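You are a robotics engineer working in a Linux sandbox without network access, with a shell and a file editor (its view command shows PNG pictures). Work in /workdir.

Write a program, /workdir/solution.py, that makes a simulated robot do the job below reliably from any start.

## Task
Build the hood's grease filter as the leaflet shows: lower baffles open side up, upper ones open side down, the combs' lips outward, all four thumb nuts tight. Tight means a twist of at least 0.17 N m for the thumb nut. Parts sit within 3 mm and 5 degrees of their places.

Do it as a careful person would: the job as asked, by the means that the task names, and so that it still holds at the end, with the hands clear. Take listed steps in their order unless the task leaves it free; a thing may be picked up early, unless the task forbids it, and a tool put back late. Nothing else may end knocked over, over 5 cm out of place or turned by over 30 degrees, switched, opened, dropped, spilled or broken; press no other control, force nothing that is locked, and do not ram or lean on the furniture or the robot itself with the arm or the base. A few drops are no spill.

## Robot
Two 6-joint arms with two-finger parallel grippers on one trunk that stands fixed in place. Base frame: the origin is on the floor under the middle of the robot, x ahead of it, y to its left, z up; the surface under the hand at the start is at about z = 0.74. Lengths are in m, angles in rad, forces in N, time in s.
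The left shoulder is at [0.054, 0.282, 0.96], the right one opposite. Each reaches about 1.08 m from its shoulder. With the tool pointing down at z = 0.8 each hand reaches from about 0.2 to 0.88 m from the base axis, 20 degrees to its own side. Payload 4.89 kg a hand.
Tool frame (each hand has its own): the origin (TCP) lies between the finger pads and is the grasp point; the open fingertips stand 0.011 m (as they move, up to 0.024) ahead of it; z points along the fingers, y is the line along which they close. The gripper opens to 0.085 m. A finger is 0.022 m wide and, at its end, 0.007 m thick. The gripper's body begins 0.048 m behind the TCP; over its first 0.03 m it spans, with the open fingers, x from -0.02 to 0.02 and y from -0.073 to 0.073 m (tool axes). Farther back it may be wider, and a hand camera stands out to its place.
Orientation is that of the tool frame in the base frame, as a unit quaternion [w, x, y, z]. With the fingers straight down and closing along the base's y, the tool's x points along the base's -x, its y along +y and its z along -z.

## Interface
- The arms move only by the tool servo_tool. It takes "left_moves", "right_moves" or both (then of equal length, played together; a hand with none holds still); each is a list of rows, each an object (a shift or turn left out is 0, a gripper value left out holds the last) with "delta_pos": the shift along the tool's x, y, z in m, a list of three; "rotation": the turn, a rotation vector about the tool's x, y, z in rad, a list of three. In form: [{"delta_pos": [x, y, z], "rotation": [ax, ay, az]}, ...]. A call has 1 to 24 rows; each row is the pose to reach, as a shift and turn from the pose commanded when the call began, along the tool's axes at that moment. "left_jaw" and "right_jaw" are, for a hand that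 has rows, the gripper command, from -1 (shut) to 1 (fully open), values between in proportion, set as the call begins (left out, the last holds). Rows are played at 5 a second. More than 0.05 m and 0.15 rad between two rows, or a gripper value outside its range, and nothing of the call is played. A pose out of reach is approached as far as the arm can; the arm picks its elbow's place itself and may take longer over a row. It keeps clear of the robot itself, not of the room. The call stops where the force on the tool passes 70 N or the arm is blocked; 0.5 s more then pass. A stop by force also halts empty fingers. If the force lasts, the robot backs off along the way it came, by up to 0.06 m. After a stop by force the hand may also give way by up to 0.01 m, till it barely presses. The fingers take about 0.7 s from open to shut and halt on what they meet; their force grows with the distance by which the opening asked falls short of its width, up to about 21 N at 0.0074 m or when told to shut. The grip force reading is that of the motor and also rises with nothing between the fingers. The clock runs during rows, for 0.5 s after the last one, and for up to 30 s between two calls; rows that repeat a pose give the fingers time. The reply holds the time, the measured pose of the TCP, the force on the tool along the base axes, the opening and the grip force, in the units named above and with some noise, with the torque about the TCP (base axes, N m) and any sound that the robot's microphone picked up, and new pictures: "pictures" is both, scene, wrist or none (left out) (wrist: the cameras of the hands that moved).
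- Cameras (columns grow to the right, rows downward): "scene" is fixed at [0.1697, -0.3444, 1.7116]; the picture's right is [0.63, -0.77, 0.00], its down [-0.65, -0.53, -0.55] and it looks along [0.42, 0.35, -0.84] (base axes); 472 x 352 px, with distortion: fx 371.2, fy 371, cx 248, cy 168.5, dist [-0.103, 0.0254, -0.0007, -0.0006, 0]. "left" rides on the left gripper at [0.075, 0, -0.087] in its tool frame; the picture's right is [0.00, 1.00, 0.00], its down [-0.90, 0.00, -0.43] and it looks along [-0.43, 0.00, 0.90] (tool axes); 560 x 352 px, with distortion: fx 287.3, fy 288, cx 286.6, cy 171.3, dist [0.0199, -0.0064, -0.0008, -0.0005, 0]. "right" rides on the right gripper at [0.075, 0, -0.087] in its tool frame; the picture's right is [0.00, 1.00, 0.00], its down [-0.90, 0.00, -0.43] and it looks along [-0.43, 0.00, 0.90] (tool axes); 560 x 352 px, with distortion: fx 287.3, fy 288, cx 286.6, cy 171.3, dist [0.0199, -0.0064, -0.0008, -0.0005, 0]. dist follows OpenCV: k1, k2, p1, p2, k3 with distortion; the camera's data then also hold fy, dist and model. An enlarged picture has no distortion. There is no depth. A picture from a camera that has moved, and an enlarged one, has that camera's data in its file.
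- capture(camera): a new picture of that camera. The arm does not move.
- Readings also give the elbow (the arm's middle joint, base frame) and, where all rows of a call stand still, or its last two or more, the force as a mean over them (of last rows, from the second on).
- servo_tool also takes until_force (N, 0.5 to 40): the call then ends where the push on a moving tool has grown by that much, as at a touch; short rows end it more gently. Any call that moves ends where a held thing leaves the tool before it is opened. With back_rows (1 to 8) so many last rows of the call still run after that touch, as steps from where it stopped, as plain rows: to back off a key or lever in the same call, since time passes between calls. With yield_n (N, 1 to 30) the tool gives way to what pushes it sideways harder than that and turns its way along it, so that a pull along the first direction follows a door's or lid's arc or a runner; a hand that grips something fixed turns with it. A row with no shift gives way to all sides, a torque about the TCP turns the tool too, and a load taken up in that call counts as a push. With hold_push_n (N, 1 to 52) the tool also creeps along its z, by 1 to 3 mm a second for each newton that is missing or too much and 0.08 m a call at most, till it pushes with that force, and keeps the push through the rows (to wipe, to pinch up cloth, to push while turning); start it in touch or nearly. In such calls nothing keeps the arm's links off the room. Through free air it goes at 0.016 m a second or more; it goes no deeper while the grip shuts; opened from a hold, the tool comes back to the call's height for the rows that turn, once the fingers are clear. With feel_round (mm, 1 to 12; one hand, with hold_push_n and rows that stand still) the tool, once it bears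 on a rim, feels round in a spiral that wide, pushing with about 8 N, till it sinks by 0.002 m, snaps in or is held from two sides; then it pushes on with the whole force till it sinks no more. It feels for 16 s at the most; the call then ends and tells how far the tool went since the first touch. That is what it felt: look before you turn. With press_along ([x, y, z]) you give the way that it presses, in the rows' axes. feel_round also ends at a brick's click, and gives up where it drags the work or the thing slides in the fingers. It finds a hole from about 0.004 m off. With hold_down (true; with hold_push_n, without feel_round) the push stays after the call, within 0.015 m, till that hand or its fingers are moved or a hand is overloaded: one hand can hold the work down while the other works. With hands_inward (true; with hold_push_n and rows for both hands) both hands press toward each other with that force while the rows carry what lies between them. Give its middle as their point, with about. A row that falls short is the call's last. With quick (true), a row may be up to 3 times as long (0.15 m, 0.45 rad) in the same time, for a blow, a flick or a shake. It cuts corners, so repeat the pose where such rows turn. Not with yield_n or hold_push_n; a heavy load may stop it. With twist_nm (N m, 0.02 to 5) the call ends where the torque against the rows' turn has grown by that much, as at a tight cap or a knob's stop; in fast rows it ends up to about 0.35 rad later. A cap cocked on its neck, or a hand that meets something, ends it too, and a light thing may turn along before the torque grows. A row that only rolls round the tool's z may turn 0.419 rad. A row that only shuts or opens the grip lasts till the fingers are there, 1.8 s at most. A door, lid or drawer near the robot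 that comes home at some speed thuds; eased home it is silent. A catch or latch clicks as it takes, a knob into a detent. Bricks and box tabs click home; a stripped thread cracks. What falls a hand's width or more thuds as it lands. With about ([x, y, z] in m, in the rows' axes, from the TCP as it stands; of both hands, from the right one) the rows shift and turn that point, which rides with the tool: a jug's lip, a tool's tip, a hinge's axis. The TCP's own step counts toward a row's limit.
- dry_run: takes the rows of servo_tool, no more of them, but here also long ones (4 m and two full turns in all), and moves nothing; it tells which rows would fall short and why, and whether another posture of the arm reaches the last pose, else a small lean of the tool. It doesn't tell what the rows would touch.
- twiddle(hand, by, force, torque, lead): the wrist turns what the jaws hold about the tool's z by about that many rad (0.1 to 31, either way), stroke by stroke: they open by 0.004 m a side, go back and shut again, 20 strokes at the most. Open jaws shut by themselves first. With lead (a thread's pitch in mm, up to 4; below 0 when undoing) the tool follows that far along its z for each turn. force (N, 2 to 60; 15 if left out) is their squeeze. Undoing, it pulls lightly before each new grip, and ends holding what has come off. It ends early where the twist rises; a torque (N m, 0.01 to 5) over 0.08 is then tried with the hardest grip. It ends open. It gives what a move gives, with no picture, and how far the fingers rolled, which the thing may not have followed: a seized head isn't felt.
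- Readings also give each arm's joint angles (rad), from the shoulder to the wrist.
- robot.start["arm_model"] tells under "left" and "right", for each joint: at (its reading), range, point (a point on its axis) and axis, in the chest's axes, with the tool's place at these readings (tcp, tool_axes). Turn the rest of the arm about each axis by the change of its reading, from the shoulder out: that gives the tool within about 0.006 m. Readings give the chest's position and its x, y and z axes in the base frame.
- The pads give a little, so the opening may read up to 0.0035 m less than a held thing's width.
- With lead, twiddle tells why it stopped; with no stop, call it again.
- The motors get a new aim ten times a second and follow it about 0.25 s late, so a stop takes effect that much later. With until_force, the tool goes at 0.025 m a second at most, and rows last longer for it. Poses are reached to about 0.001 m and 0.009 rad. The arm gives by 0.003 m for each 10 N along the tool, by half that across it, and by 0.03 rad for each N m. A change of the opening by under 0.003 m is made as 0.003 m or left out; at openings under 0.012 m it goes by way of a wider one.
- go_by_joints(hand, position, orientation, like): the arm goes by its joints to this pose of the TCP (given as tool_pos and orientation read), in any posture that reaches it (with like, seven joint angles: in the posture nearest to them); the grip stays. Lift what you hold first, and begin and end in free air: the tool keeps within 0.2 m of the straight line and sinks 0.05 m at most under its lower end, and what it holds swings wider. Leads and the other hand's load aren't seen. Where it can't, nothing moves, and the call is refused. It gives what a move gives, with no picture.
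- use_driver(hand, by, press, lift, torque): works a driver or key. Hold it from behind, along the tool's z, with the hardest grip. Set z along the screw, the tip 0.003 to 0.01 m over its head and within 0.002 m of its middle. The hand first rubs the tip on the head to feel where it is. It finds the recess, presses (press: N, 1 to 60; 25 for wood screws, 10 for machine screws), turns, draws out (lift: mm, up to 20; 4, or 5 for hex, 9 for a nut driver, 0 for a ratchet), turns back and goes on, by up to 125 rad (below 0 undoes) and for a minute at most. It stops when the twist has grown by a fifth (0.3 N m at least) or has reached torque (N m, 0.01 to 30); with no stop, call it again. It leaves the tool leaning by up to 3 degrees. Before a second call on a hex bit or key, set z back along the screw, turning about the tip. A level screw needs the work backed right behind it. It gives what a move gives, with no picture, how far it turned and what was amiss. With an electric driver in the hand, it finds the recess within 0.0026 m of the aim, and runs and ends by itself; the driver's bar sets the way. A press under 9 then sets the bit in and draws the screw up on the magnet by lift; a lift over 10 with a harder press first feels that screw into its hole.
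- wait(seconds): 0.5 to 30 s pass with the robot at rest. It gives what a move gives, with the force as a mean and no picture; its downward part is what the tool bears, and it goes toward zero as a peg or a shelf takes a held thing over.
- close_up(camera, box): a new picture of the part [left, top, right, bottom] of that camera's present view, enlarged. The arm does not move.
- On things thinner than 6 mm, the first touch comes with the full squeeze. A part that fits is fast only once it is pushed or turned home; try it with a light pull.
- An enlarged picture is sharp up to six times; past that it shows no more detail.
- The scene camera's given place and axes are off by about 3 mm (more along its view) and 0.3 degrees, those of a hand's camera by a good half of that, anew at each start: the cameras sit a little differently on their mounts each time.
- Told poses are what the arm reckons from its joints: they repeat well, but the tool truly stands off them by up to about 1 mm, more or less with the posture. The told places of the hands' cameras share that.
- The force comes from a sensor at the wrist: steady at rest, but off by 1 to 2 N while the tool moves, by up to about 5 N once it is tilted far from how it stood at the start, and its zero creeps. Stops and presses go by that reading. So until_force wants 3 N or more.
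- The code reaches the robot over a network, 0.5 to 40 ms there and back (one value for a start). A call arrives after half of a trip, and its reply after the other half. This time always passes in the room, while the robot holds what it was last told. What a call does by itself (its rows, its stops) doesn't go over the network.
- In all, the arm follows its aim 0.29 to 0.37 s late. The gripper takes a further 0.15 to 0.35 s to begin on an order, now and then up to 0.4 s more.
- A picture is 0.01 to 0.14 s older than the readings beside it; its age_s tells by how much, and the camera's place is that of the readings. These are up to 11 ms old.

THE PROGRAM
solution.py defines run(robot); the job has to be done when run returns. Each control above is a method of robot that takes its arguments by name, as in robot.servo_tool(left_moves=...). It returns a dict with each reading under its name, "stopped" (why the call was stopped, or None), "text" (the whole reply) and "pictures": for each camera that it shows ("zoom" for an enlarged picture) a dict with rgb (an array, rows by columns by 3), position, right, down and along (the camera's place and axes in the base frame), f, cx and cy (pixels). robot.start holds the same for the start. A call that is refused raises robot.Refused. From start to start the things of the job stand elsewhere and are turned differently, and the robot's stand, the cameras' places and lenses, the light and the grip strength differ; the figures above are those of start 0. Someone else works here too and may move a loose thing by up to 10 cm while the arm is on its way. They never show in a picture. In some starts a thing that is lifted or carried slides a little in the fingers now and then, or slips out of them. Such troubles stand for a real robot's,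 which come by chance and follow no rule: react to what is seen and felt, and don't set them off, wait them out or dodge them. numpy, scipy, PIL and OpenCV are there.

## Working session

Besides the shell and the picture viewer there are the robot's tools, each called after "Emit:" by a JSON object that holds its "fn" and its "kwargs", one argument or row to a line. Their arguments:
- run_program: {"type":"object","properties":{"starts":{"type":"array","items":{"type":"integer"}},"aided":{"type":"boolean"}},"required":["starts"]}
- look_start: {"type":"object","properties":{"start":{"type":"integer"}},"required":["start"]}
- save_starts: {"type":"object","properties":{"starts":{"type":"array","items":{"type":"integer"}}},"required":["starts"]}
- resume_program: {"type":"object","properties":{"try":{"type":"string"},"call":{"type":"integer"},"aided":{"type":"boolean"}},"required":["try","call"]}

Start 0 reads:
t: 0.0
left_tool_pos: [0.4919, 0.268, 1.0778]
left_orientation: [0.0, 0.0, 1.0, 0.0]
left_contact_force: [0.0, 0.0, 0.0]
left_ft_torque: [0.0, 0.0, 0.0]
left_grip_width: 0.0852
left_finger_force: 0.0
left_joint angles: [0.04, -0.115, 0.0, 1.847, 1.73, 1.571, 0.04]
left_elbow: [0.011, 0.415, 1.3818]
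right_tool_pos: [0.5424, -0.2751, 0.9799]
right_orientation: [0.0, 0.001, 1.0, 0.0]
right_contact_force: [0.0, 0.0, 0.0]
right_ft_torque: [0.0, 0.0, 0.0]
right_grip_width: 0.0852
right_finger_force: 0.1
right_joint angles: [0.023, 0.068, 0.0, 1.93, 1.998, 1.571, 0.023]
right_elbow: [0.0892, -0.4118, 1.384]
chest position: [-0.0, -0.0001, 0.9599]
chest axes: [[1.0, -0.0004, 0.0], [0.0004, 1.0, 0.0], [0.0, 0.0, 1.0]]
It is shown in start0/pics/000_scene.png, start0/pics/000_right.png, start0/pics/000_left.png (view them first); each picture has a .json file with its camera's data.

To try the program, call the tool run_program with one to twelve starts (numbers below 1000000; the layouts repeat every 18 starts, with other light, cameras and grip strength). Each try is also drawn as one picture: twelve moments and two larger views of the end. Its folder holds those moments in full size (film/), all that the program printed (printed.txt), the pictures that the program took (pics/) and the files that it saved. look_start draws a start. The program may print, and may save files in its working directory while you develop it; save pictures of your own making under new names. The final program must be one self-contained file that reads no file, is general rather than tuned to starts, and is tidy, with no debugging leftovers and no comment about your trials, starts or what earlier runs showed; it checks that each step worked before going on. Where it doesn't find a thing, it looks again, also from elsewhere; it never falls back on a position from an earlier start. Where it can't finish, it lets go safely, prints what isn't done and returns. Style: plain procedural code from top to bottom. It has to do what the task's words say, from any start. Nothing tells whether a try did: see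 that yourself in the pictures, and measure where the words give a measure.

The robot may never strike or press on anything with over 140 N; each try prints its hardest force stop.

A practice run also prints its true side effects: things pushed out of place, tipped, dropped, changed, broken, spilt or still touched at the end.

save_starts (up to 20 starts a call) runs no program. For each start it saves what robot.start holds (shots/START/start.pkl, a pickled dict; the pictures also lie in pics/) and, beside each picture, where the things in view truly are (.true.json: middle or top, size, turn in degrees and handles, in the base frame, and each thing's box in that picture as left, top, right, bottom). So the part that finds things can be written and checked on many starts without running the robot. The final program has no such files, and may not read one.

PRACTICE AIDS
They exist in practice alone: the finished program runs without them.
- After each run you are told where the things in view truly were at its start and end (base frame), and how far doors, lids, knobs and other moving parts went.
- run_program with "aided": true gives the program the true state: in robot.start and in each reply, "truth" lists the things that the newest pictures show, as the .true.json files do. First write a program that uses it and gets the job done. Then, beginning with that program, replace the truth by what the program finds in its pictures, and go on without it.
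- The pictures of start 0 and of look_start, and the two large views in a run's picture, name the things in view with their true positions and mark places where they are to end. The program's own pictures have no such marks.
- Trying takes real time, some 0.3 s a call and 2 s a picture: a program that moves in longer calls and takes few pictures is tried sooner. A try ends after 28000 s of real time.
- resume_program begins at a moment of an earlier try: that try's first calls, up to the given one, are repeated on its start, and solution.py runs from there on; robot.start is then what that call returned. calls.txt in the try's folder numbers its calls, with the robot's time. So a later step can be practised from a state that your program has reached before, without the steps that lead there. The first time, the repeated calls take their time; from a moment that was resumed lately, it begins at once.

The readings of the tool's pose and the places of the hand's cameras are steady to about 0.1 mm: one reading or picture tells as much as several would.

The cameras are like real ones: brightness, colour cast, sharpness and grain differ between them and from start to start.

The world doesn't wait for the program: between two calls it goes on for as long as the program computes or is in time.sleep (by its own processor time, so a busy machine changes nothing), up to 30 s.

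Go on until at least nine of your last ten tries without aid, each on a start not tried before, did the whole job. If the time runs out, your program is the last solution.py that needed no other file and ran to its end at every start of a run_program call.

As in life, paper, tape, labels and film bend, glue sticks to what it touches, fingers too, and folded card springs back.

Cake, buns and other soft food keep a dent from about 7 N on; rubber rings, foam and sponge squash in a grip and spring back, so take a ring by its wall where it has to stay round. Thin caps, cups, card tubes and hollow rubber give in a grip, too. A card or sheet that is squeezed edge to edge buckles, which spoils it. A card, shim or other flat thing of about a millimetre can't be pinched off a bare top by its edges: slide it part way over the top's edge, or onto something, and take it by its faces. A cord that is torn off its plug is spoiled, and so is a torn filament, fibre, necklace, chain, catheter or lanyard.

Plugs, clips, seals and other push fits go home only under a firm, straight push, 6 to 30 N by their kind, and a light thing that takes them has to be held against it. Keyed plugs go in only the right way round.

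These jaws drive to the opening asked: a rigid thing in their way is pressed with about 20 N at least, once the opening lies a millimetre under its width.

```bash
cd /workdir; ls -laR . | head -50; cat start0/pics/*.json
```

```text
.:
total 16
drwxr-xr-x  4 agent agent 4096 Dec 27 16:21 .
drwxr-xr-x 22 root  root  4096 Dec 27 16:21 ..
drwxr-xr-x  2 agent agent 4096 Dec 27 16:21 pics
drwxr-xr-x  3 agent agent 4096 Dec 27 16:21 start0

./pics:
total 8
drwxr-xr-x 2 agent agent 4096 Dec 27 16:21 .
drwxr-xr-x 4 agent agent 4096 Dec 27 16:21 ..

./start0:
total 12
drwxr-xr-x 3 agent agent 4096 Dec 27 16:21 .
drwxr-xr-x 4 agent agent 4096 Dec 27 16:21 ..
drwxr-xr-x 2 agent agent 4096 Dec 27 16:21 pics

./start0/pics:
total 792
drwxr-xr-x 2 agent agent   4096 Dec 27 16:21 .
drwxr-xr-x 3 agent agent   4096 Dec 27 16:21 ..
-rw-r--r-- 1 agent agent    274 Jan  1  1970 000_left.json
-rw-r--r-- 1 agent agent 251782 Jan  1  1970 000_left.png
-rw-r--r-- 1 agent agent    274 Jan  1  1970 000_right.json
-rw-r--r-- 1 agent agent 240476 Jan  1  1970 000_right.png
-rw-r--r-- 1 agent agent    277 Jan  1  1970 000_scene.json
-rw-r--r-- 1 agent agent 291706 Jan  1  1970 000_scene.png
{"position": [0.4174, 0.2679, 1.1644], "right": [-0.0006, 1.0, -0.0003], "down": [0.9029, 0.0007, 0.4298], "along": [0.4298, -0.0, -0.9029], "f": 287.3, "cx": 286.6, "cy": 171.3, "fy": 288.0, "dist": [0.0199, -0.0064, -0.0008, -0.0005, 0], "model": "radial", "age_s": 0.049}{"position": [0.4674, -0.2743, 1.0683], "right": [-0.0002, 1.0, -0.0], "down": [0.9025, 0.0003, 0.4307], "along": [0.4307, 0.0001, -0.9025], "f": 287.3, "cx": 286.6, "cy": 171.3, "fy": 288.0, "dist": [0.0199, -0.0064, -0.0008, -0.0005, 0], "model": "radial", "age_s": 0.053}{"position": [0.1697, -0.3444, 1.7116], "right": [0.6347, -0.7728, 0.0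], "down": [-0.6464, -0.5309, -0.548], "along": [0.4235, 0.3478, -0.8365], "f": 371.2, "cx": 248.0, "cy": 168.5, "fy": 371.0, "dist": [-0.103, 0.0254, -0.0007, -0.0006, 0], "model": "radial", "age_s": 0.049}
```

View /workdir/start0/pics/000_scene.png

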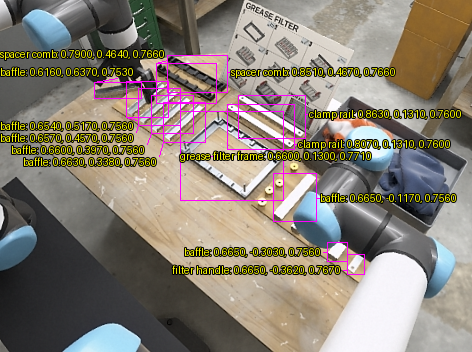

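View /workdir/start0/pics/000_right.png

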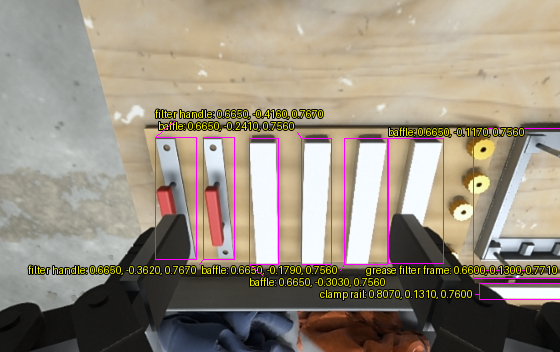

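View /workdir/start0/pics/000_left.png

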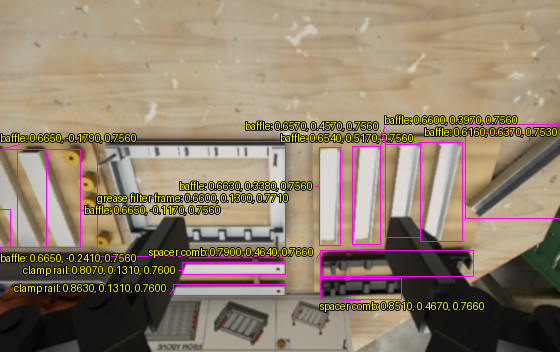

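Emit:
{"fn": "save_starts", "kwargs": {
  "starts": [0,1,2,3,4,5,6,7,8,9,10,11,12,13,14,15,16,17]
}}

```text
shots/0: start.pkl, pics/000_scene.true.json, pics/000_right.true.json, pics/000_left.true.json
shots/1: start.pkl, pics/000_scene.true.json, pics/000_right.true.json, pics/000_left.true.json
shots/2: start.pkl, pics/000_scene.true.json, pics/000_right.true.json, pics/000_left.true.json
shots/3: start.pkl, pics/000_scene.true.json, pics/000_right.true.json, pics/000_left.true.json
shots/4: start.pkl, pics/000_scene.true.json, pics/000_right.true.json, pics/000_left.true.json
shots/5: start.pkl, pics/000_scene.true.json, pics/000_right.true.json, pics/000_left.true.json
shots/6: start.pkl, pics/000_scene.true.json, pics/000_right.true.json, pics/000_left.true.json
shots/7: start.pkl, pics/000_scene.true.json, pics/000_right.true.json, pics/000_left.true.json
shots/8: start.pkl, pics/000_scene.true.json, pics/000_right.true.json, pics/000_left.true.json
shots/9: start.pkl, pics/000_scene.true.json, pics/000_right.true.json, pics/000_left.true.json
shots/10: start.pkl, pics/000_scene.true.json, pics/000_right.true.json, pics/000_left.true.json
shots/11: start.pkl, pics/000_scene.true.json, pics/000_right.true.json, pics/000_left.true.json
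shots/12: start.pkl, pics/000_scene.true.json, pics/000_right.true.json, pics/000_left.true.json
shots/13: start.pkl, pics/000_scene.true.json, pics/000_right.true.json, pics/000_left.true.json
shots/14: start.pkl, pics/000_scene.true.json, pics/000_right.true.json, pics/000_left.true.json
shots/15: start.pkl, pics/000_scene.true.json, pics/000_right.true.json, pics/000_left.true.json
shots/16: start.pkl, pics/000_scene.true.json, pics/000_right.true.json, pics/000_left.true.json
shots/17: start.pkl, pics/000_scene.true.json, pics/000_right.true.json, pics/000_left.true.json
```

```bash
cd /workdir; nproc; free -g; python3 -V; pip list 2>/dev/null | head -80
```

```text
2
               total        used        free      shared  buff/cache   available
Mem:               3           0           3           0           0           3
Swap:              0           0           0
Python 3.13.15
```

```bash
cd /workdir; ls shots/0 shots/0/pics; cat shots/0/pics/000_scene.true.json; echo; python3 -c "
import pickle
d=pickle.load(open('shots/0/start.pkl','rb'))
for k,v in d.items():
    if k=='pictures':
        for c,p in v.items(): print(c,{a:(b if a!='rgb' else b.shape) for a,b in p.items()})
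    else: print(k,repr(v))
import cv2,scipy,numpy; print(cv2.__version__,scipy.__version__,numpy.__version__)
"
```

```text
shots/0:
pics
start.pkl

shots/0/pics:
000_left.json
000_left.png
000_left.true.json
000_right.json
000_right.png
000_right.true.json
000_scene.json
000_scene.png
000_scene.true.json
{"time_s": 0.0, "things": [{"name": "grease filter frame", "centre": [0.66, 0.13, 0.771], "size": [0.272, 0.185, 0.061], "yaw": -90.0, "tilt": 0, "foot_top_z": [0.74, 0.801], "box": [180, 111, 283, 200]}, {"name": "baffle", "centre": [0.616, 0.637, 0.753], "size": [0.03, 0.176, 0.016], "yaw": -131.0, "tilt": 4, "foot_top_z": [0.74, 0.767], "box": [94, 82, 141, 98]}, {"name": "baffle", "centre": [0.654, 0.517, 0.756], "size": [0.03, 0.176, 0.016], "yaw": -87.0, "tilt": 0, "foot_top_z": [0.748, 0.764], "box": [126, 81, 168, 117]}, {"name": "baffle", "centre": [0.657, 0.457, 0.756], "size": [0.03, 0.176, 0.016], "yaw": -87.0, "tilt": 0, "foot_top_z": [0.748, 0.764], "box": [138, 88, 180, 125]}, {"name": "baffle", "centre": [0.66, 0.397, 0.756], "size": [0.03, 0.176, 0.016], "yaw": -87.0, "tilt": 0, "foot_top_z": [0.748, 0.764], "box": [151, 95, 193, 133]}, {"name": "baffle", "centre": [0.663, 0.338, 0.756], "size": [0.03, 0.176, 0.016], "yaw": -87.0, "tilt": 0, "foot_top_z": [0.748, 0.764], "box": [163, 102, 205, 142]}, {"name": "baffle", "centre": [0.665, -0.117, 0.756], "size": [0.03, 0.176, 0.016], "yaw": 90.0, "tilt": 180, "foot_top_z": [0.748, 0.764], "box": [273, 173, 316, 221]}, {"name": "baffle", "centre": [0.665, -0.179, 0.756], "size": [0.03, 0.176, 0.016], "yaw": 90.0, "tilt": 180, "foot_top_z": [0.748, 0.764]}, {"name": "baffle", "centre": [0.665, -0.241, 0.756], "size": [0.03, 0.176, 0.016], "yaw": 90.0, "tilt": 180, "foot_top_z": [0.748, 0.764]}, {"name": "baffle",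 "centre": [0.665, -0.303, 0.756], "size": [0.03, 0.176, 0.016], "yaw": 90.0, "tilt": 180, "foot_top_z": [0.748, 0.764], "box": [327, 242, 347, 261]}, {"name": "spacer comb", "centre": [0.79, 0.464, 0.766], "size": [0.266, 0.026, 0.02], "yaw": 93.0, "tilt": 0, "foot_top_z": [0.756, 0.776], "box": [156, 63, 216, 103]}, {"name": "clamp rail", "centre": [0.807, 0.131, 0.76], "size": [0.268, 0.022, 0.008], "yaw": -90.0, "tilt": 0, "foot_top_z": [0.756, 0.764], "box": [227, 104, 294, 149]}, {"name": "filter handle", "centre": [0.665, -0.362, 0.767], "size": [0.178, 0.022, 0.038], "yaw": 0.0, "tilt": 0, "foot_top_z": [0.748, 0.786], "box": [347, 254, 364, 274]}, {"name": "spacer comb", "centre": [0.851, 0.467, 0.766], "size": [0.266, 0.026, 0.02], "yaw": -87.0, "tilt": 0, "foot_top_z": [0.756, 0.776], "box": [167, 55, 227, 92]}, {"name": "clamp rail", "centre": [0.863, 0.131, 0.76], "size": [0.268, 0.022, 0.008], "yaw": -90.0, "tilt": 0, "foot_top_z": [0.756, 0.764], "box": [238, 95, 305, 138]}, {"name": "filter handle", "centre": [0.665, -0.416, 0.767], "size": [0.178, 0.022, 0.038], "yaw": 0.0, "tilt": 0, "foot_top_z": [0.748, 0.786]}]}
stopped None
text 't: 0.0\nleft_tool_pos: [0.4919, 0.268, 1.0778]\nleft_orientation: [0.0, 0.0, 1.0, 0.0]\nleft_contact_force: [0.0, 0.0, 0.0]\nleft_ft_torque: [0.0, 0.0, 0.0]\nleft_grip_width: 0.0852\nleft_finger_force: 0.0\nleft_joint angles: [0.04, -0.115, 0.0, 1.847, 1.73, 1.571, 0.04]\nleft_elbow: [0.011, 0.415, 1.3818]\nright_tool_pos: [0.5424, -0.2751, 0.9799]\nright_orientation: [0.0, 0.001, 1.0, 0.0]\nright_contact_force: [0.0, 0.0, 0.0]\nright_ft_torque: [0.0, 0.0, 0.0]\nright_grip_width: 0.0852\nright_finger_force: 0.1\nright_joint angles: [0.023, 0.068, 0.0, 1.93, 1.998, 1.571, 0.023]\nright_elbow: [0.0892, -0.4118, 1.384]\nchest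 position: [-0.0, -0.0001, 0.9599]\nchest axes: [[1.0, -0.0004, 0.0], [0.0004, 1.0, 0.0], [0.0, 0.0, 1.0]]'
t 0.0
left_tool_pos [0.4919, 0.268, 1.0778]
left_orientation [0.0, 0.0, 1.0, 0.0]
left_contact_force [0.0, 0.0, 0.0]
left_ft_torque [0.0, 0.0, 0.0]
left_grip_width 0.0852
left_finger_force 0.0
left_joint angles [0.04, -0.115, 0.0, 1.847, 1.73, 1.571, 0.04]
left_elbow [0.011, 0.415, 1.3818]
right_tool_pos [0.5424, -0.2751, 0.9799]
right_orientation [0.0, 0.001, 1.0, 0.0]
right_contact_force [0.0, 0.0, 0.0]
right_ft_torque [0.0, 0.0, 0.0]
right_grip_width 0.0852
right_finger_force 0.1
right_joint angles [0.023, 0.068, 0.0, 1.93, 1.998, 1.571, 0.023]
right_elbow [0.0892, -0.4118, 1.384]
chest position [-0.0, -0.0001, 0.9599]
chest axes [[1.0, -0.0004, 0.0], [0.0004, 1.0, 0.0], [0.0, 0.0, 1.0]]
scene {'position': array([ 0.1697, -0.3444,  1.7116]), 'right': array([ 0.6347, -0.7728,  0.    ]), 'down': array([-0.6464, -0.5309, -0.548 ]), 'along': array([ 0.4235,  0.3478, -0.8365]), 'f': 371.2, 'cx': 248.0, 'cy': 168.5, 'fy': 371.0, 'dist': array([-0.103 ,  0.0254, -0.0007, -0.0006,  0.    ]), 'model': 'radial', 'age_s': 0.049, 'rgb': (352, 472, 3)}
right {'position': array([ 0.4674, -0.2743,  1.0683]), 'right': array([-2.e-04,  1.e+00, -0.e+00]), 'down': array([9.025e-01, 3.000e-04, 4.307e-01]), 'along': array([ 4.307e-01,  1.000e-04, -9.025e-01]), 'f': 287.3, 'cx': 286.6, 'cy': 171.3, 'fy': 288.0, 'dist': array([ 0.0199, -0.0064, -0.0008, -0.0005,  0.    ]), 'model': 'radial', 'age_s': 0.053, 'rgb': (352, 560, 3)}
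left {'position': array([0.4174, 0.2679, 1.1644]), 'right': array([-6.e-04,  1.e+00, -3.e-04]), 'down': array([9.029e-01, 7.000e-04, 4.298e-01]), 'along': array([ 0.4298, -0.    , -0.9029]), 'f': 287.3, 'cx': 286.6, 'cy': 171.3, 'fy': 288.0, 'dist': array([ 0.0199, -0.0064, -0.0008, -0.0005,  0.    ]), 'model': 'radial', 'age_s': 0.049, 'rgb': (352, 560, 3)}
arm_model {'left': {'at': [0.04032, -0.11589, 0.0, 1.84638, 1.73014, 1.5708, 0.04014], 'range': [[-2.96706, 2.96706], [-1.65806, 1.95477], [0.0, 0.0], [0.03491, 2.86234], [-1.15192, 4.76475], [-2.96706, 2.96706], [-3.05433, 3.05433]], 'point': [[0.06, 0.42, 0.0], [0.0544, 0.2821, 0.0], [0.0544, 0.2821, 0.0], [0.0106, 0.415, 0.4221], [0.3973, 0.3994, 0.3598], [0.3922, 0.2725, 0.3598], [0.4921, 0.2684, 0.2598]], 'axis': [[0.0, 0.0, -1.0], [0.0403, 0.9992, 0.0], [0.0, 0.0, 0.0], [0.0403, 0.9992, 0.0], [-0.0403, -0.9992, 0.0], [0.9992, -0.0403, -0.0004], [0.0004, 0.0, 1.0]], 'slides': [False, False, False, False, False, False, False], 'tcp': [0.492, 0.2684, 0.1178], 'tool_axes': [[-1.0, 0.0003, 0.0004], [0.0003, 1.0, 0.0], [-0.0004, 0.0, -1.0]]}, 'right': {'at': [0.02286, 0.06807, 0.0, 1.92981, 1.99823, 1.57062, 0.02339], 'range': [[-2.96706, 2.96706], [-1.65806, 1.95477], [0.0, 0.0], [0.03491, 2.86234], [-1.15192, 4.76475], [-2.96706, 2.96706], [-3.05433, 3.05433]], 'point': [[0.06, -0.42, 0.0], [0.0569, -0.282, 0.0], [0.0569, -0.282, 0.0], [0.0887, -0.4123, 0.424], [0.4454, -0.4042, 0.2617], [0.4425, -0.2772, 0.2617], [0.5426, -0.2749, 0.1617]], 'axis': [[0.0, 0.0, 1.0], [-0.0228, 0.9997, 0.0], [0.0, 0.0, 0.0], [-0.0228, 0.9997, 0.0], [0.0228, -0.9997, 0.0], [-0.9997, -0.0228, -0.0003], [0.0003, 0.0002, -1.0]], 'slides': [False, False, False, False, False, False, False], 'tcp': [0.5426, -0.2749, 0.0197], 'tool_axes': [[-1.0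, 0.0006, -0.0003], [0.0006, 1.0, 0.0002], [0.0003, 0.0002, -1.0]]}}
4.12.0 1.16.1 2.3.5
```

```bash
cd /workdir; python3 -c "
from PIL import Image
import numpy as np
for g in range(2):
    W=Image.new('RGB',(472*3,352*3))
    for i in range(9):
        W.paste(Image.open(f'shots/{g*9+i}/pics/000_scene.png'),((i%3)*472,(i//3)*352))
    W.save(f'pics/scenes{g}.png')
"
```

```text
(no output)
```

View /workdir/pics/scenes0.png

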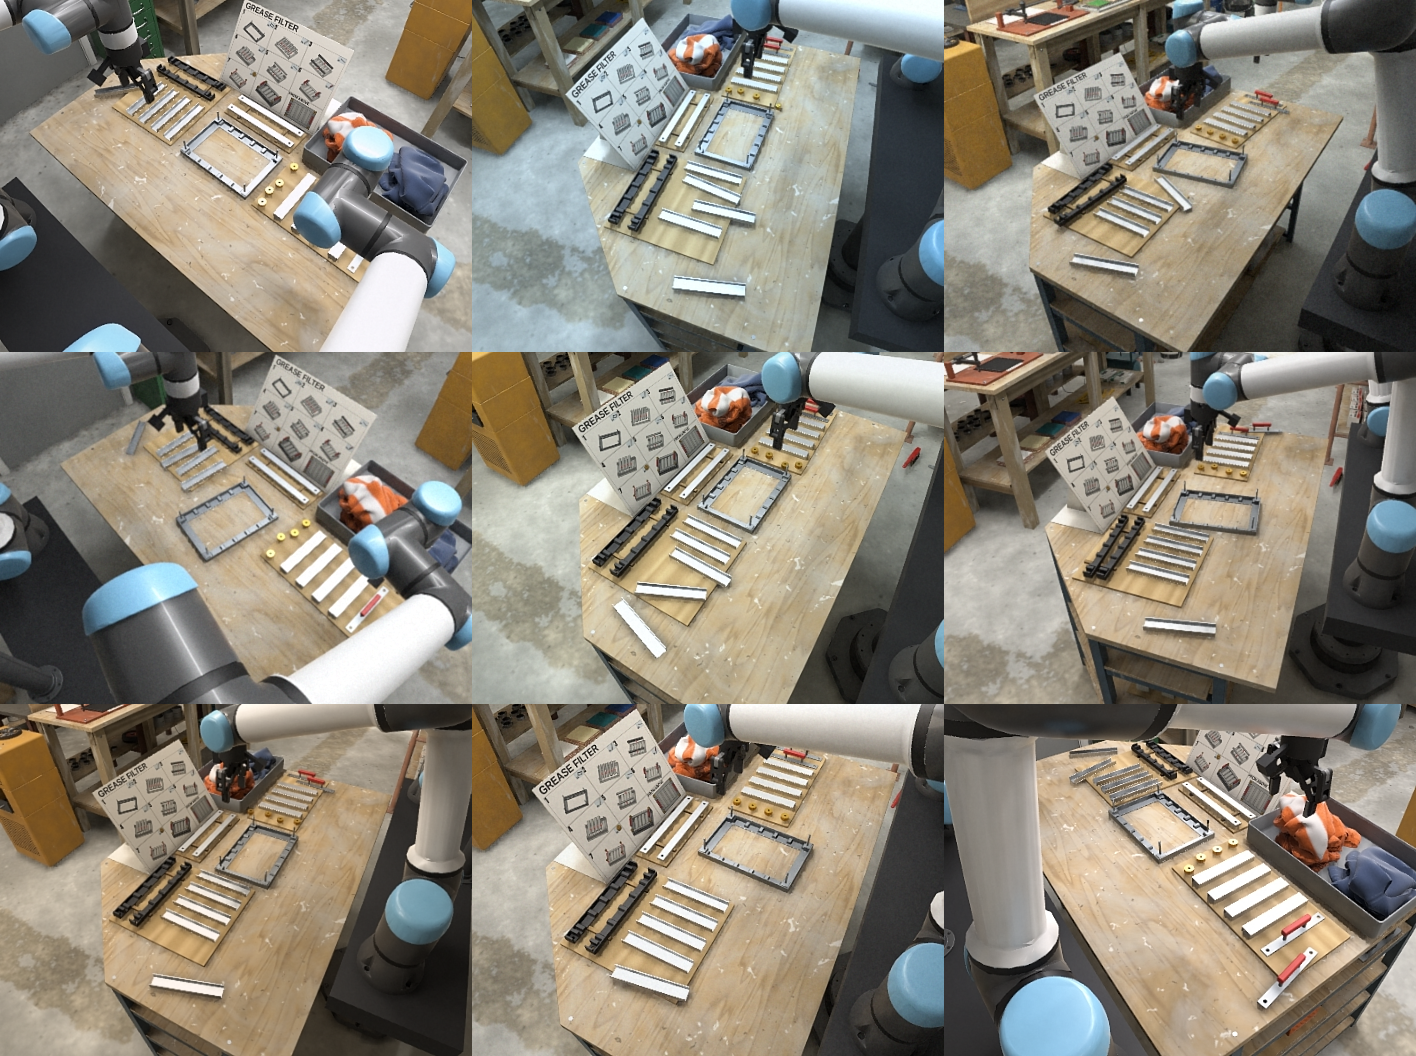

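View /workdir/pics/scenes1.png

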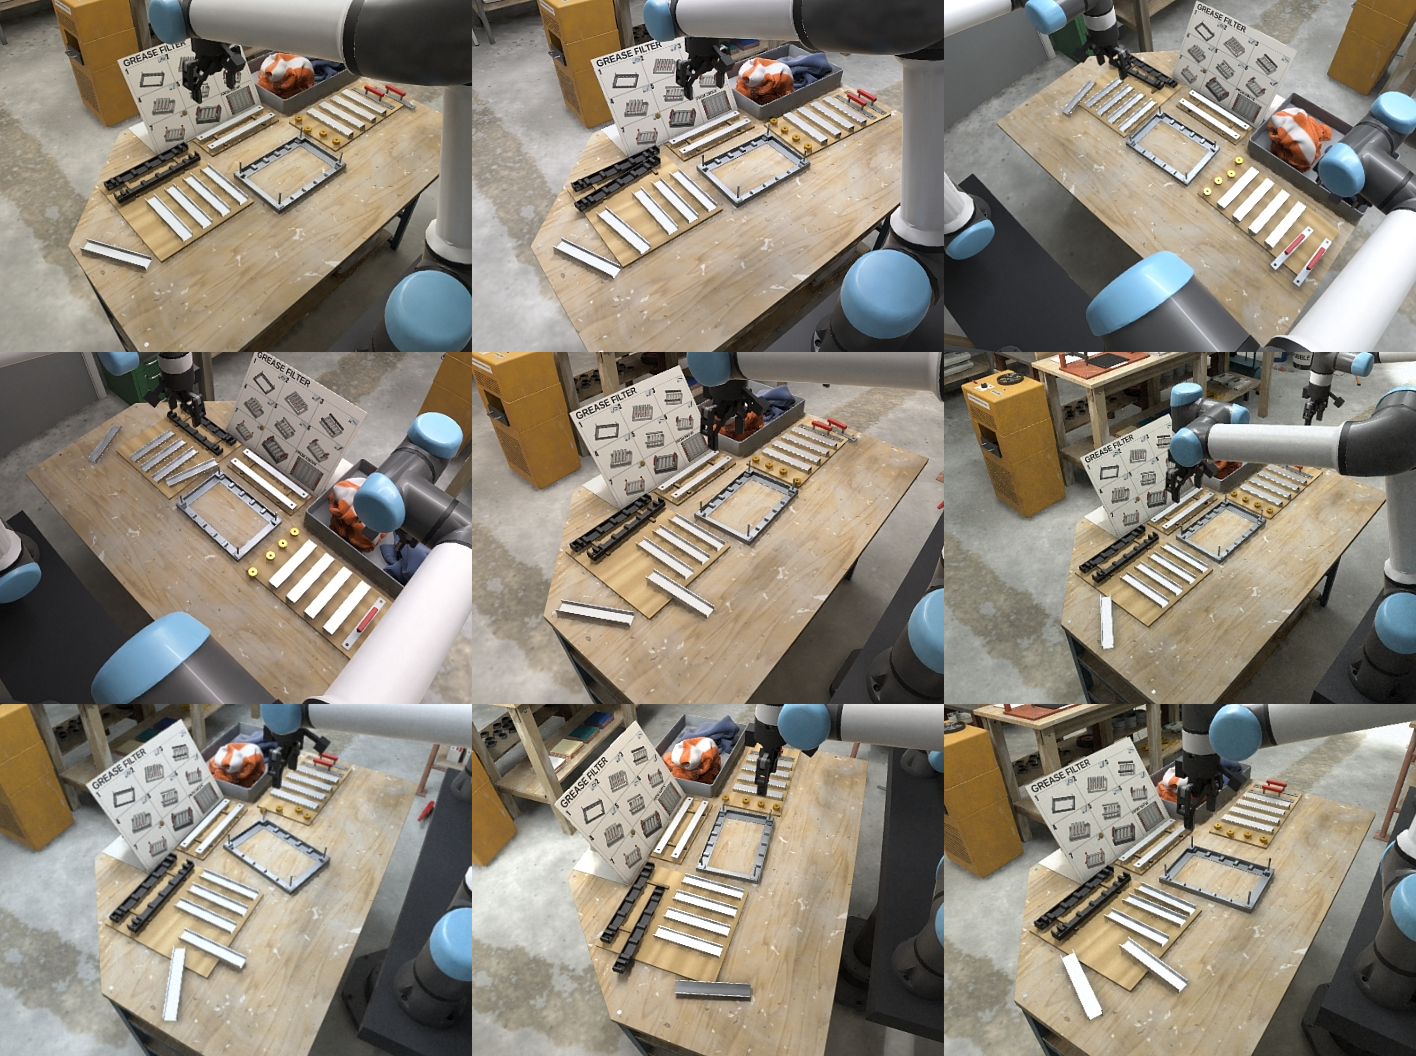

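```bash
cd /workdir; cat > lay.py <<'E'
import json,pickle,sys,numpy as np
for s in map(int,sys.argv[1:]):
    d=pickle.load(open(f'shots/{s}/start.pkl','rb'))
    T={}
    for c in ['scene','left','right']:
        for t in json.load(open(f'shots/{s}/pics/000_{c}.true.json'))['things']:
            T[(t['name'],tuple(t['centre']))]=t
    print('START',s,d['left_tool_pos'],d['right_tool_pos'],d['chest position'],d['pictures']['scene']['position'])
    for k in sorted(T,key=lambda k:(k[0],k[1][1])):
        t=T[k]; print('  ',t['name'],t['centre'],t['size'],t['yaw'],t['tilt'],t['foot_top_z'],{a:b for a,b in t.items() if a not in('name','centre','size','yaw','tilt','foot_top_z','box')} or '')
E
python3 lay.py 0 1 2 3
```

```text
START 0 [0.4919, 0.268, 1.0778] [0.5424, -0.2751, 0.9799] [-0.0, -0.0001, 0.9599] [ 0.1697 -0.3444  1.7116]
   baffle [0.665, -0.303, 0.756] [0.03, 0.176, 0.016] 90.0 180 [0.748, 0.764] 
   baffle [0.665, -0.241, 0.756] [0.03, 0.176, 0.016] 90.0 180 [0.748, 0.764] 
   baffle [0.665, -0.179, 0.756] [0.03, 0.176, 0.016] 90.0 180 [0.748, 0.764] 
   baffle [0.665, -0.117, 0.756] [0.03, 0.176, 0.016] 90.0 180 [0.748, 0.764] 
   baffle [0.663, 0.338, 0.756] [0.03, 0.176, 0.016] -87.0 0 [0.748, 0.764] 
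   baffle [0.66, 0.397, 0.756] [0.03, 0.176, 0.016] -87.0 0 [0.748, 0.764] 
   baffle [0.657, 0.457, 0.756] [0.03, 0.176, 0.016] -87.0 0 [0.748, 0.764] 
   baffle [0.654, 0.517, 0.756] [0.03, 0.176, 0.016] -87.0 0 [0.748, 0.764] 
   baffle [0.616, 0.637, 0.753] [0.03, 0.176, 0.016] -131.0 4 [0.74, 0.767] 
   clamp rail [0.807, 0.131, 0.76] [0.268, 0.022, 0.008] -90.0 0 [0.756, 0.764] 
   clamp rail [0.863, 0.131, 0.76] [0.268, 0.022, 0.008] -90.0 0 [0.756, 0.764] 
   filter handle [0.665, -0.416, 0.767] [0.178, 0.022, 0.038] 0.0 0 [0.748, 0.786] 
   filter handle [0.665, -0.362, 0.767] [0.178, 0.022, 0.038] 0.0 0 [0.748, 0.786] 
   grease filter frame [0.66, 0.13, 0.771] [0.272, 0.185, 0.061] -90.0 0 [0.74, 0.801] 
   spacer comb [0.79, 0.464, 0.766] [0.266, 0.026, 0.02] 93.0 0 [0.756, 0.776] 
   spacer comb [0.851, 0.467, 0.766] [0.266, 0.026, 0.02] -87.0 0 [0.756, 0.776] 
START 1 [0.5539, 0.0833, 1.0613] [0.5167, -0.3672, 1.0638] [0.0001, -0.0002, 0.9598] [0.3859 0.8021 1.568 ]
   baffle [0.615, -0.403, 0.756] [0.03, 0.176, 0.016] 90.0 180 [0.748, 0.764] 
   baffle [0.615, -0.341, 0.756] [0.03, 0.176, 0.016] 90.0 180 [0.748, 0.764] 
   baffle [0.615, -0.279, 0.756] [0.03, 0.176, 0.016] 90.0 180 [0.748, 0.764] 
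   baffle [0.615, -0.217, 0.756] [0.03, 0.176, 0.016] 90.0 180 [0.748, 0.764] 
   baffle [0.615, 0.226, 0.756] [0.03, 0.176, 0.016] -90.0 0 [0.748, 0.764] 
   baffle [0.601, 0.281, 0.756] [0.03, 0.176, 0.016] 83.0 0 [0.748, 0.764] 
   baffle [0.541, 0.342, 0.756] [0.03, 0.176, 0.016] 95.0 0 [0.748, 0.764] 
   baffle [0.615, 0.406, 0.756] [0.03, 0.176, 0.016] -90.0 0 [0.748, 0.764] 
   baffle [0.505, 0.548, 0.748] [0.03, 0.176, 0.016] 103.0 0 [0.74, 0.756] 
   clamp rail [0.757, 0.031, 0.76] [0.268, 0.022, 0.008] -90.0 0 [0.756, 0.764] 
   clamp rail [0.813, 0.031, 0.76] [0.268, 0.022, 0.008] -90.0 0 [0.756, 0.764] 
   filter handle [0.615, -0.516, 0.767] [0.178, 0.022, 0.038] 0.0 0 [0.748, 0.786] 
   filter handle [0.615, -0.462, 0.767] [0.178, 0.022, 0.038] 0.0 0 [0.748, 0.786] 
   grease filter frame [0.604, 0.033, 0.771] [0.272, 0.185, 0.061] -92.0 0 [0.74, 0.801] 
   spacer comb [0.748, 0.346, 0.766] [0.266, 0.026, 0.02] 90.0 0 [0.756, 0.776] 
   spacer comb [0.81, 0.346, 0.766] [0.266, 0.026, 0.02] -90.0 0 [0.756, 0.776] 
START 2 [0.6326, 0.2423, 1.0112] [0.6339, -0.2709, 0.9987] [0.0, 0.0001, 0.9599] [0.0573 1.1866 1.5824]
   baffle [0.679, -0.306, 0.756] [0.03, 0.176, 0.016] 85.0 180 [0.748, 0.764] 
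   baffle [0.684, -0.244, 0.756] [0.03, 0.176, 0.016] 85.0 180 [0.748, 0.764] 
   baffle [0.69, -0.182, 0.756] [0.03, 0.176, 0.016] 85.0 180 [0.748, 0.764] 
   baffle [0.695, -0.12, 0.756] [0.03, 0.176, 0.016] 85.0 180 [0.748, 0.764] 
   baffle [0.654, 0.307, 0.756] [0.03, 0.176, 0.016] -116.0 0 [0.748, 0.764] 
   baffle [0.703, 0.376, 0.756] [0.03, 0.176, 0.016] -90.0 0 [0.748, 0.764] 
   baffle [0.703, 0.436, 0.756] [0.03, 0.176, 0.016] -90.0 0 [0.748, 0.764] 
   baffle [0.703, 0.496, 0.756] [0.03, 0.176, 0.016] -90.0 0 [0.748, 0.764] 
   baffle [0.645, 0.639, 0.748] [0.03, 0.176, 0.016] -72.0 0 [0.74, 0.756] 
   clamp rail [0.857, 0.131, 0.76] [0.268, 0.022, 0.008] -90.0 0 [0.756, 0.764] 
   clamp rail [0.913, 0.131, 0.76] [0.268, 0.022, 0.008] -90.0 0 [0.756, 0.764] 
   filter handle [0.67, -0.418, 0.767] [0.178, 0.022, 0.038] -5.0 0 [0.748, 0.786] 
   filter handle [0.626, -0.372, 0.767] [0.178, 0.022, 0.038] 179.0 0 [0.748, 0.786] 
   grease filter frame [0.662, 0.117, 0.771] [0.272, 0.185, 0.061] -170.0 0 [0.74, 0.801] 
   spacer comb [0.898, 0.437, 0.766] [0.266, 0.026, 0.02] -90.0 0 [0.756, 0.776] 
   spacer comb [0.831, 0.466, 0.766] [0.266, 0.026, 0.02] 84.0 0 [0.756, 0.776] 
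START 3 [0.539, 0.154, 1.0814] [0.638, -0.3952, 0.9863] [0.0, 0.0001, 0.96] [ 0.1793 -0.4355  1.736 ]
   baffle [0.665, -0.353, 0.756] [0.03, 0.176, 0.016] 90.0 180 [0.748, 0.764] 
   baffle [0.665, -0.291, 0.756] [0.03, 0.176, 0.016] 90.0 180 [0.748, 0.764] 
   baffle [0.665, -0.229, 0.756] [0.03, 0.176, 0.016] 90.0 180 [0.748, 0.764] 
   baffle [0.665, -0.167, 0.756] [0.03, 0.176, 0.016] 90.0 180 [0.748, 0.764] 
   baffle [0.639, 0.268, 0.756] [0.03, 0.176, 0.016] 85.0 0 [0.748, 0.764] 
   baffle [0.665, 0.336, 0.756] [0.03, 0.176, 0.016] -90.0 0 [0.748, 0.764] 
   baffle [0.648, 0.393, 0.756] [0.03, 0.176, 0.016] 84.0 0 [0.748, 0.764] 
   baffle [0.665, 0.456, 0.756] [0.03, 0.176, 0.016] -90.0 0 [0.748, 0.764] 
   baffle [0.577, 0.599, 0.748] [0.03, 0.176, 0.016] 130.0 0 [0.74, 0.756] 
   clamp rail [0.807, 0.081, 0.76] [0.268, 0.022, 0.008] -90.0 0 [0.756, 0.764] 
   clamp rail [0.863, 0.081, 0.76] [0.268, 0.022, 0.008] -90.0 0 [0.756, 0.764] 
   filter handle [0.557, -0.469, 0.766] [0.178, 0.022, 0.038] -175.0 5 [0.74, 0.793] 
   filter handle [0.665, -0.412, 0.767] [0.178, 0.022, 0.038] 0.0 0 [0.748, 0.786] 
   grease filter frame [0.58, 0.084, 0.771] [0.272, 0.185, 0.061] -8.0 0 [0.74, 0.801] 
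   spacer comb [0.798, 0.396, 0.766] [0.266, 0.026, 0.02] 90.0 0 [0.756, 0.776] 
   spacer comb [0.86, 0.396, 0.766] [0.266, 0.026, 0.02] -90.0 0 [0.756, 0.776] 
```

```bash
cd /workdir; python3 lay.py 4 5 6 7 8 9 10 11 12 13 14 15 16 17 | sed -e 's/\[0.03, 0.176, 0.016\]//; s/\[0.268, 0.022, 0.008\]//; s/\[0.178, 0.022, 0.038\]//; s/\[0.272, 0.185, 0.061\]//; s/\[0.266, 0.026, 0.02\]//; s/\[0.748, 0.764\]//; s/\[0.756, 0.764\]//; s/\[0.748, 0.786\]//; s/\[0.756, 0.776\]//; s/\[0.74, 0.801\]//; s/grease filter //; s/filter //; s/spacer //; s/clamp //; s/, /,/g' | tr -s ' ' | awk '/START/{printf "\n%s\n",$0; next}{printf "%s;",$0}'
```

```text
START 4 [0.547,0.1237,1.0337] [0.5497,-0.2265,1.0044] [-0.0001,0.0001,0.9598] [0.303 0.8262 1.5685]
 baffle [0.658,-0.353,0.756] 93.0 180 ; baffle [0.655,-0.291,0.756] 93.0 180 ; baffle [0.652,-0.229,0.756] 93.0 180 ; baffle [0.649,-0.167,0.756] 93.0 180 ; baffle [0.665,0.276,0.756] -90.0 0 ; baffle [0.665,0.336,0.756] -90.0 0 ; baffle [0.629,0.391,0.756] 89.0 0 ; baffle [0.649,0.491,0.756] -65.0 0 ; baffle [0.662,0.603,0.748] -106.0 0 [0.74,0.756] ; rail [0.807,0.081,0.76] -90.0 0 ; rail [0.863,0.081,0.76] -90.0 0 ; handle [0.663,-0.465,0.767] 3.0 0 ; handle [0.661,-0.412,0.767] 3.0 0 ; frame [0.66,0.08,0.771] -90.0 0 ; comb [0.798,0.396,0.766] 90.0 0 ; comb [0.86,0.396,0.766] -90.0 0 ;
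START 5 [0.5674,0.2448,1.01] [0.6668,-0.3057,0.993] [0.0,-0.0,0.9599] [0.24 1.2912 1.6144]
 baffle [0.604,-0.306,0.756] 92.0 180 ; baffle [0.601,-0.244,0.756] 92.0 180 ; baffle [0.599,-0.182,0.756] 92.0 180 ; baffle [0.596,-0.12,0.756] 92.0 180 ; baffle [0.615,0.326,0.756] -90.0 0 ; baffle [0.615,0.386,0.756] -90.0 0 ; baffle [0.615,0.446,0.756] -90.0 0 ; baffle [0.615,0.506,0.756] -90.0 0 ; baffle [0.496,0.653,0.748] 102.0 0 [0.74,0.756] ; rail [0.757,0.131,0.76] -90.0 0 ; rail [0.813,0.131,0.76] -90.0 0 ; handle [0.526,-0.437,0.767] 20.0 0 ; handle [0.606,-0.365,0.767] 2.0 0 ; frame [0.545,0.174,0.771] 8.0 0 ; comb [0.748,0.446,0.766] 90.0 0 ; comb [0.794,0.452,0.766] 93.0 0 ;
START 6 [0.591,0.1931,0.9955] [0.5545,-0.2789,1.0587] [0.0001,-0.0001,0.9601] [0.1638 0.9291 1.4871]
 baffle [0.565,-0.303,0.756] 90.0 180 ; baffle [0.565,-0.241,0.756] 90.0 180 ; baffle [0.565,-0.179,0.756] 90.0 180 ; baffle [0.565,-0.117,0.756] 90.0 180 ; baffle [0.565,0.326,0.756] -90.0 0 ; baffle [0.565,0.386,0.756] -90.0 0 ; baffle [0.565,0.446,0.756] -90.0 0 ; baffle [0.565,0.506,0.756] -90.0 0 ; baffle [0.473,0.657,0.748] -72.0 0 [0.74,0.756] ; rail [0.707,0.131,0.76] -90.0 0 ; rail [0.763,0.131,0.76] -90.0 0 ; handle [0.565,-0.416,0.767] 0.0 0 ; handle [0.508,-0.372,0.767] 176.0 0 ; frame [0.531,0.143,0.771] -89.0 0 ; comb [0.698,0.446,0.766] 90.0 0 ; comb [0.76,0.446,0.766] -90.0 0 ;
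START 7 [0.5477,0.1195,1.016] [0.5441,-0.3394,1.0416] [-0.0,-0.0001,0.9599] [0.2365 0.7931 1.5604]
 baffle [0.545,-0.35,0.756] 90.0 180 ; baffle [0.545,-0.288,0.756] 90.0 180 ; baffle [0.545,-0.226,0.756] 90.0 180 ; baffle [0.545,-0.164,0.756] 90.0 180 ; baffle [0.565,0.276,0.756] -90.0 0 ; baffle [0.565,0.336,0.756] -90.0 0 ; baffle [0.565,0.396,0.756] -90.0 0 ; baffle [0.565,0.456,0.756] -90.0 0 ; baffle [0.539,0.529,0.756] 99.0 0 ; rail [0.707,0.081,0.76] -90.0 0 ; rail [0.763,0.081,0.76] -90.0 0 ; handle [0.545,-0.463,0.767] 0.0 0 ; handle [0.545,-0.409,0.767] 0.0 0 ; frame [0.492,0.054,0.771] -3.0 0 ; comb [0.698,0.396,0.766] 90.0 0 ; comb [0.76,0.396,0.766] -90.0 0 ;
START 8 [0.5997,0.2686,1.0287] [0.6068,-0.2472,1.0137] [0.0001,0.0,0.9601] [ 0.0672 -0.6787 1.4464]
 baffle [0.565,-0.303,0.756] 90.0 180 ; baffle [0.565,-0.241,0.756] 90.0 180 ; baffle [0.565,-0.179,0.756] 90.0 180 ; baffle [0.565,-0.117,0.756] 90.0 180 ; baffle [0.565,0.326,0.756] -90.0 0 ; baffle [0.565,0.386,0.756] -90.0 0 ; baffle [0.565,0.446,0.756] -90.0 0 ; baffle [0.507,0.522,0.756] 102.0 0 ; baffle [0.567,0.655,0.748] 65.0 0 [0.74,0.756] ; rail [0.707,0.131,0.76] -90.0 0 ; rail [0.763,0.131,0.76] -90.0 0 ; handle [0.48,-0.433,0.767] 10.0 0 ; handle [0.565,-0.362,0.767] 0.0 0 ; frame [0.536,0.142,0.771] -88.0 0 ; comb [0.698,0.446,0.766] 90.0 0 ; comb [0.76,0.446,0.766] -90.0 0 ;
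START 9 [0.6684,0.3305,1.0493] [0.5522,-0.2323,1.0376] [-0.0,0.0001,0.9598] [0.0287 0.7945 1.5314]
 baffle [0.656,-0.298,0.756] 90.0 180 ; baffle [0.656,-0.236,0.756] 90.0 180 ; baffle [0.656,-0.174,0.756] 90.0 180 ; baffle [0.656,-0.112,0.756] 90.0 180 ; baffle [0.665,0.326,0.756] -90.0 0 ; baffle [0.665,0.386,0.756] -90.0 0 ; baffle [0.665,0.446,0.756] -90.0 0 ; baffle [0.665,0.506,0.756] -90.0 0 ; baffle [0.655,0.662,0.748] -58.0 0 [0.74,0.756] ; rail [0.807,0.131,0.76] -90.0 0 ; rail [0.863,0.131,0.76] -90.0 0 ; handle [0.608,-0.42,0.767] -1.0 0 ; handle [0.656,-0.357,0.767] 0.0 0 ; frame [0.584,0.143,0.771] -90.0 0 ; comb [0.798,0.446,0.766] 90.0 0 ; comb [0.86,0.446,0.766] -90.0 0 ;
START 10 [0.6643,0.291,1.0068] [0.5754,-0.2329,1.0098] [-0.0001,-0.0001,0.9601] [-0.0302 0.7937 1.5032]
 baffle [0.606,-0.254,0.756] 86.0 180 ; baffle [0.611,-0.192,0.756] 86.0 180 ; baffle [0.615,-0.13,0.756] 86.0 180 ; baffle [0.62,-0.068,0.756] 86.0 180 ; baffle [0.615,0.376,0.756] -90.0 0 ; baffle [0.615,0.436,0.756] -90.0 0 ; baffle [0.615,0.496,0.756] -90.0 0 ; baffle [0.607,0.591,0.756] -81.0 0 ; baffle [0.591,0.696,0.748] 115.0 0 [0.74,0.756] ; rail [0.757,0.181,0.76] -90.0 0 ; rail [0.813,0.181,0.76] -90.0 0 ; handle [0.598,-0.367,0.767] -4.0 0 ; handle [0.602,-0.313,0.767] -4.0 0 ; frame [0.588,0.179,0.771] -92.0 0 ; comb [0.81,0.496,0.766] -90.0 0 ; comb [0.753,0.518,0.766] -83.0 0 ;
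START 11 [0.6172,0.2955,1.0703] [0.6946,-0.3685,1.0426] [0.0003,0.0001,0.96] [ 0.198 -0.351 1.7461]
 baffle [0.692,-0.305,0.756] 88.0 180 ; baffle [0.695,-0.243,0.756] 88.0 180 ; baffle [0.698,-0.181,0.756] 88.0 180 ; baffle [0.7,-0.119,0.756] 88.0 180 ; baffle [0.705,0.338,0.756] -89.0 0 ; baffle [0.704,0.398,0.756] -89.0 0 ; baffle [0.703,0.458,0.756] -89.0 0 ; baffle [0.702,0.518,0.756] -89.0 0 ; baffle [0.626,0.576,0.756] 103.0 0 ; rail [0.857,0.131,0.76] -90.0 0 ; rail [0.913,0.131,0.76] -90.0 0 ; handle [0.649,-0.43,0.767] 178.0 0 ; handle [0.647,-0.36,0.767] -7.0 0 ; frame [0.689,0.154,0.771] -87.0 0 ; comb [0.898,0.461,0.766] -89.0 0 ; comb [0.847,0.494,0.766] 96.0 0 ;
START 12 [0.6139,0.2834,1.0464] [0.6666,-0.2724,1.0588] [-0.0,0.0,0.9599] [ 0.1856 -0.3504 1.7456]
 baffle [0.618,-0.308,0.756] 91.0 180 ; baffle [0.617,-0.246,0.756] 91.0 180 ; baffle [0.615,-0.184,0.756] 91.0 180 ; baffle [0.614,-0.122,0.756] 91.0 180 ; baffle [0.631,0.321,0.756] 75.0 0 ; baffle [0.615,0.386,0.756] -90.0 0 ; baffle [0.615,0.446,0.756] -90.0 0 ; baffle [0.615,0.506,0.756] -90.0 0 ; baffle [0.51,0.644,0.748] 115.0 0 [0.74,0.756] ; rail [0.757,0.131,0.76] -90.0 0 ; rail [0.813,0.131,0.76] -90.0 0 ; handle [0.62,-0.421,0.767] 1.0 0 ; handle [0.619,-0.367,0.767] 1.0 0 ; frame [0.607,0.132,0.771] -90.0 0 ; comb [0.748,0.446,0.766] 90.0 0 ; comb [0.81,0.446,0.766] -90.0 0 ;
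START 13 [0.6057,0.2734,1.0439] [0.6305,-0.3059,0.9829] [-0.0001,0.0,0.9601] [0.1321 0.8743 1.5014]
 baffle [0.662,-0.301,0.756] 91.0 180 ; baffle [0.661,-0.239,0.756] 91.0 180 ; baffle [0.66,-0.177,0.756] 91.0 180 ; baffle [0.659,-0.115,0.756] 91.0 180 ; baffle [0.665,0.326,0.756] -90.0 0 ; baffle [0.665,0.386,0.756] -90.0 0 ; baffle [0.665,0.446,0.756] -90.0 0 ; baffle [0.56,0.501,0.756] -84.0 5 [0.74,0.771] ; baffle [0.67,0.66,0.748] -61.0 0 [0.74,0.756] ; rail [0.807,0.131,0.76] -90.0 0 ; rail [0.863,0.131,0.76] -90.0 0 ; handle [0.627,-0.411,0.767] 173.0 0 ; handle [0.663,-0.36,0.767] 1.0 0 ; frame [0.63,0.135,0.771] -87.0 0 ; comb [0.807,0.435,0.766] 93.0 0 ; comb [0.86,0.446,0.766] -90.0 0 ;
START 14 [0.6889,0.3877,1.0298] [0.642,-0.2613,1.0133] [0.0001,0.0001,0.96] [0.0364 1.1427 1.7303]
 baffle [0.715,-0.253,0.756] 90.0 180 ; baffle [0.715,-0.191,0.756] 90.0 180 ; baffle [0.715,-0.129,0.756] 90.0 180 ; baffle [0.715,-0.067,0.756] 90.0 180 ; baffle [0.715,0.376,0.756] -90.0 0 ; baffle [0.715,0.436,0.756] -90.0 0 ; baffle [0.715,0.496,0.756] -90.0 0 ; baffle [0.715,0.556,0.756] -90.0 0 ; baffle [0.715,0.701,0.752] -130.0 4 [0.74,0.764] ; rail [0.857,0.181,0.76] -90.0 0 ; rail [0.913,0.181,0.76] -90.0 0 ; handle [0.725,-0.409,0.759] -180.0 0 [0.74,0.778] ; handle [0.715,-0.312,0.767] 0.0 0 ; frame [0.71,0.18,0.771] -90.0 0 ; comb [0.848,0.496,0.766] 90.0 0 ; comb [0.91,0.496,0.766] -90.0 0 ;
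START 15 [0.5323,0.1757,1.0516] [0.638,-0.2316,0.9999] [0.0002,-0.0001,0.96] [0.2293 0.9092 1.5592]
 baffle [0.605,-0.307,0.756] 87.0 180 ; baffle [0.608,-0.245,0.756] 87.0 180 ; baffle [0.611,-0.184,0.756] 87.0 180 ; baffle [0.614,-0.122,0.756] 87.0 180 ; baffle [0.615,0.326,0.756] -90.0 0 ; baffle [0.615,0.386,0.756] -90.0 0 ; baffle [0.615,0.446,0.756] -90.0 0 ; baffle [0.546,0.521,0.756] -89.0 0 ; baffle [0.572,0.636,0.753] 28.0 4 [0.74,0.766] ; rail [0.757,0.131,0.76] -90.0 0 ; rail [0.813,0.131,0.76] -90.0 0 ; handle [0.6,-0.42,0.767] -3.0 0 ; handle [0.603,-0.366,0.767] -3.0 0 ; frame [0.557,0.142,0.771] 164.0 0 ; comb [0.748,0.446,0.766] 90.0 0 ; comb [0.81,0.446,0.766] -90.0 0 ;
START 16 [0.5166,0.2172,1.0693] [0.5145,-0.2232,1.0317] [0.0002,0.0,0.9599] [0.3964 0.8873 1.5714]
 baffle [0.611,-0.302,0.756] 92.0 180 ; baffle [0.609,-0.24,0.756] 92.0 180 ; baffle [0.607,-0.178,0.756] 92.0 180 ; baffle [0.606,-0.117,0.756] 92.0 180 ; baffle [0.615,0.326,0.756] -90.0 0 ; baffle [0.615,0.386,0.756] -90.0 0 ; baffle [0.615,0.446,0.756] -90.0 0 ; baffle [0.615,0.506,0.756] -90.0 0 ; baffle [0.515,0.599,0.753] 106.0 23 [0.74,0.767] ; rail [0.757,0.131,0.76] -90.0 0 ; rail [0.813,0.131,0.76] -90.0 0 ; handle [0.631,-0.456,0.759] -177.0 0 [0.74,0.778] ; handle [0.612,-0.361,0.767] 2.0 0 ; frame [0.601,0.135,0.771] -86.0 0 ; comb [0.81,0.446,0.766] -90.0 0 ; comb [0.744,0.508,0.766] -87.0 3 [0.748,0.783] ;
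START 17 [0.5288,0.3936,1.0156] [0.5421,-0.1418,1.0404] [-0.0001,0.0,0.9598] [0.151 1.0337 1.4484]
 baffle [0.607,-0.205,0.756] 94.0 180 ; baffle [0.603,-0.143,0.756] 94.0 180 ; baffle [0.598,-0.082,0.756] 94.0 180 ; baffle [0.594,-0.02,0.756] 94.0 180 ; baffle [0.615,0.426,0.756] -90.0 0 ; baffle [0.614,0.475,0.756] 92.0 0 ; baffle [0.615,0.546,0.756] -90.0 0 ; baffle [0.515,0.614,0.756] -96.0 5 [0.74,0.772] ; baffle [0.615,0.735,0.752] -117.0 5 [0.74,0.765] ; rail [0.757,0.231,0.76] -90.0 0 ; rail [0.813,0.231,0.76] -90.0 0 ; handle [0.615,-0.318,0.767] 4.0 0 ; handle [0.611,-0.264,0.767] 4.0 0 ; frame [0.548,0.262,0.771] 5.0 0 ; comb [0.748,0.546,0.766] 90.0 0 ; comb [0.81,0.546,0.766] -90.0 0 ;
```

```bash
cd /workdir; cat > solution.py <<'E'
import numpy as np
from PIL import Image
def run(robot):
    r=robot.close_up(camera="scene", box=[225,0,365,110])
    r=robot.close_up(camera="scene", box=[230,0,300,55])
    r=robot.close_up(camera="scene", box=[290,20,360,75])
    r=robot.close_up(camera="scene", box=[225,45,295,100])
    r=robot.close_up(camera="scene", box=[280,70,350,125])
    r=robot.close_up(camera="scene", box=[175,105,290,205])
    print({k:(v if k!='rgb' else v.shape) for k,v in r['pictures']['zoom'].items()})
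    print(r['text'])
E
```

```text
(no output)
```

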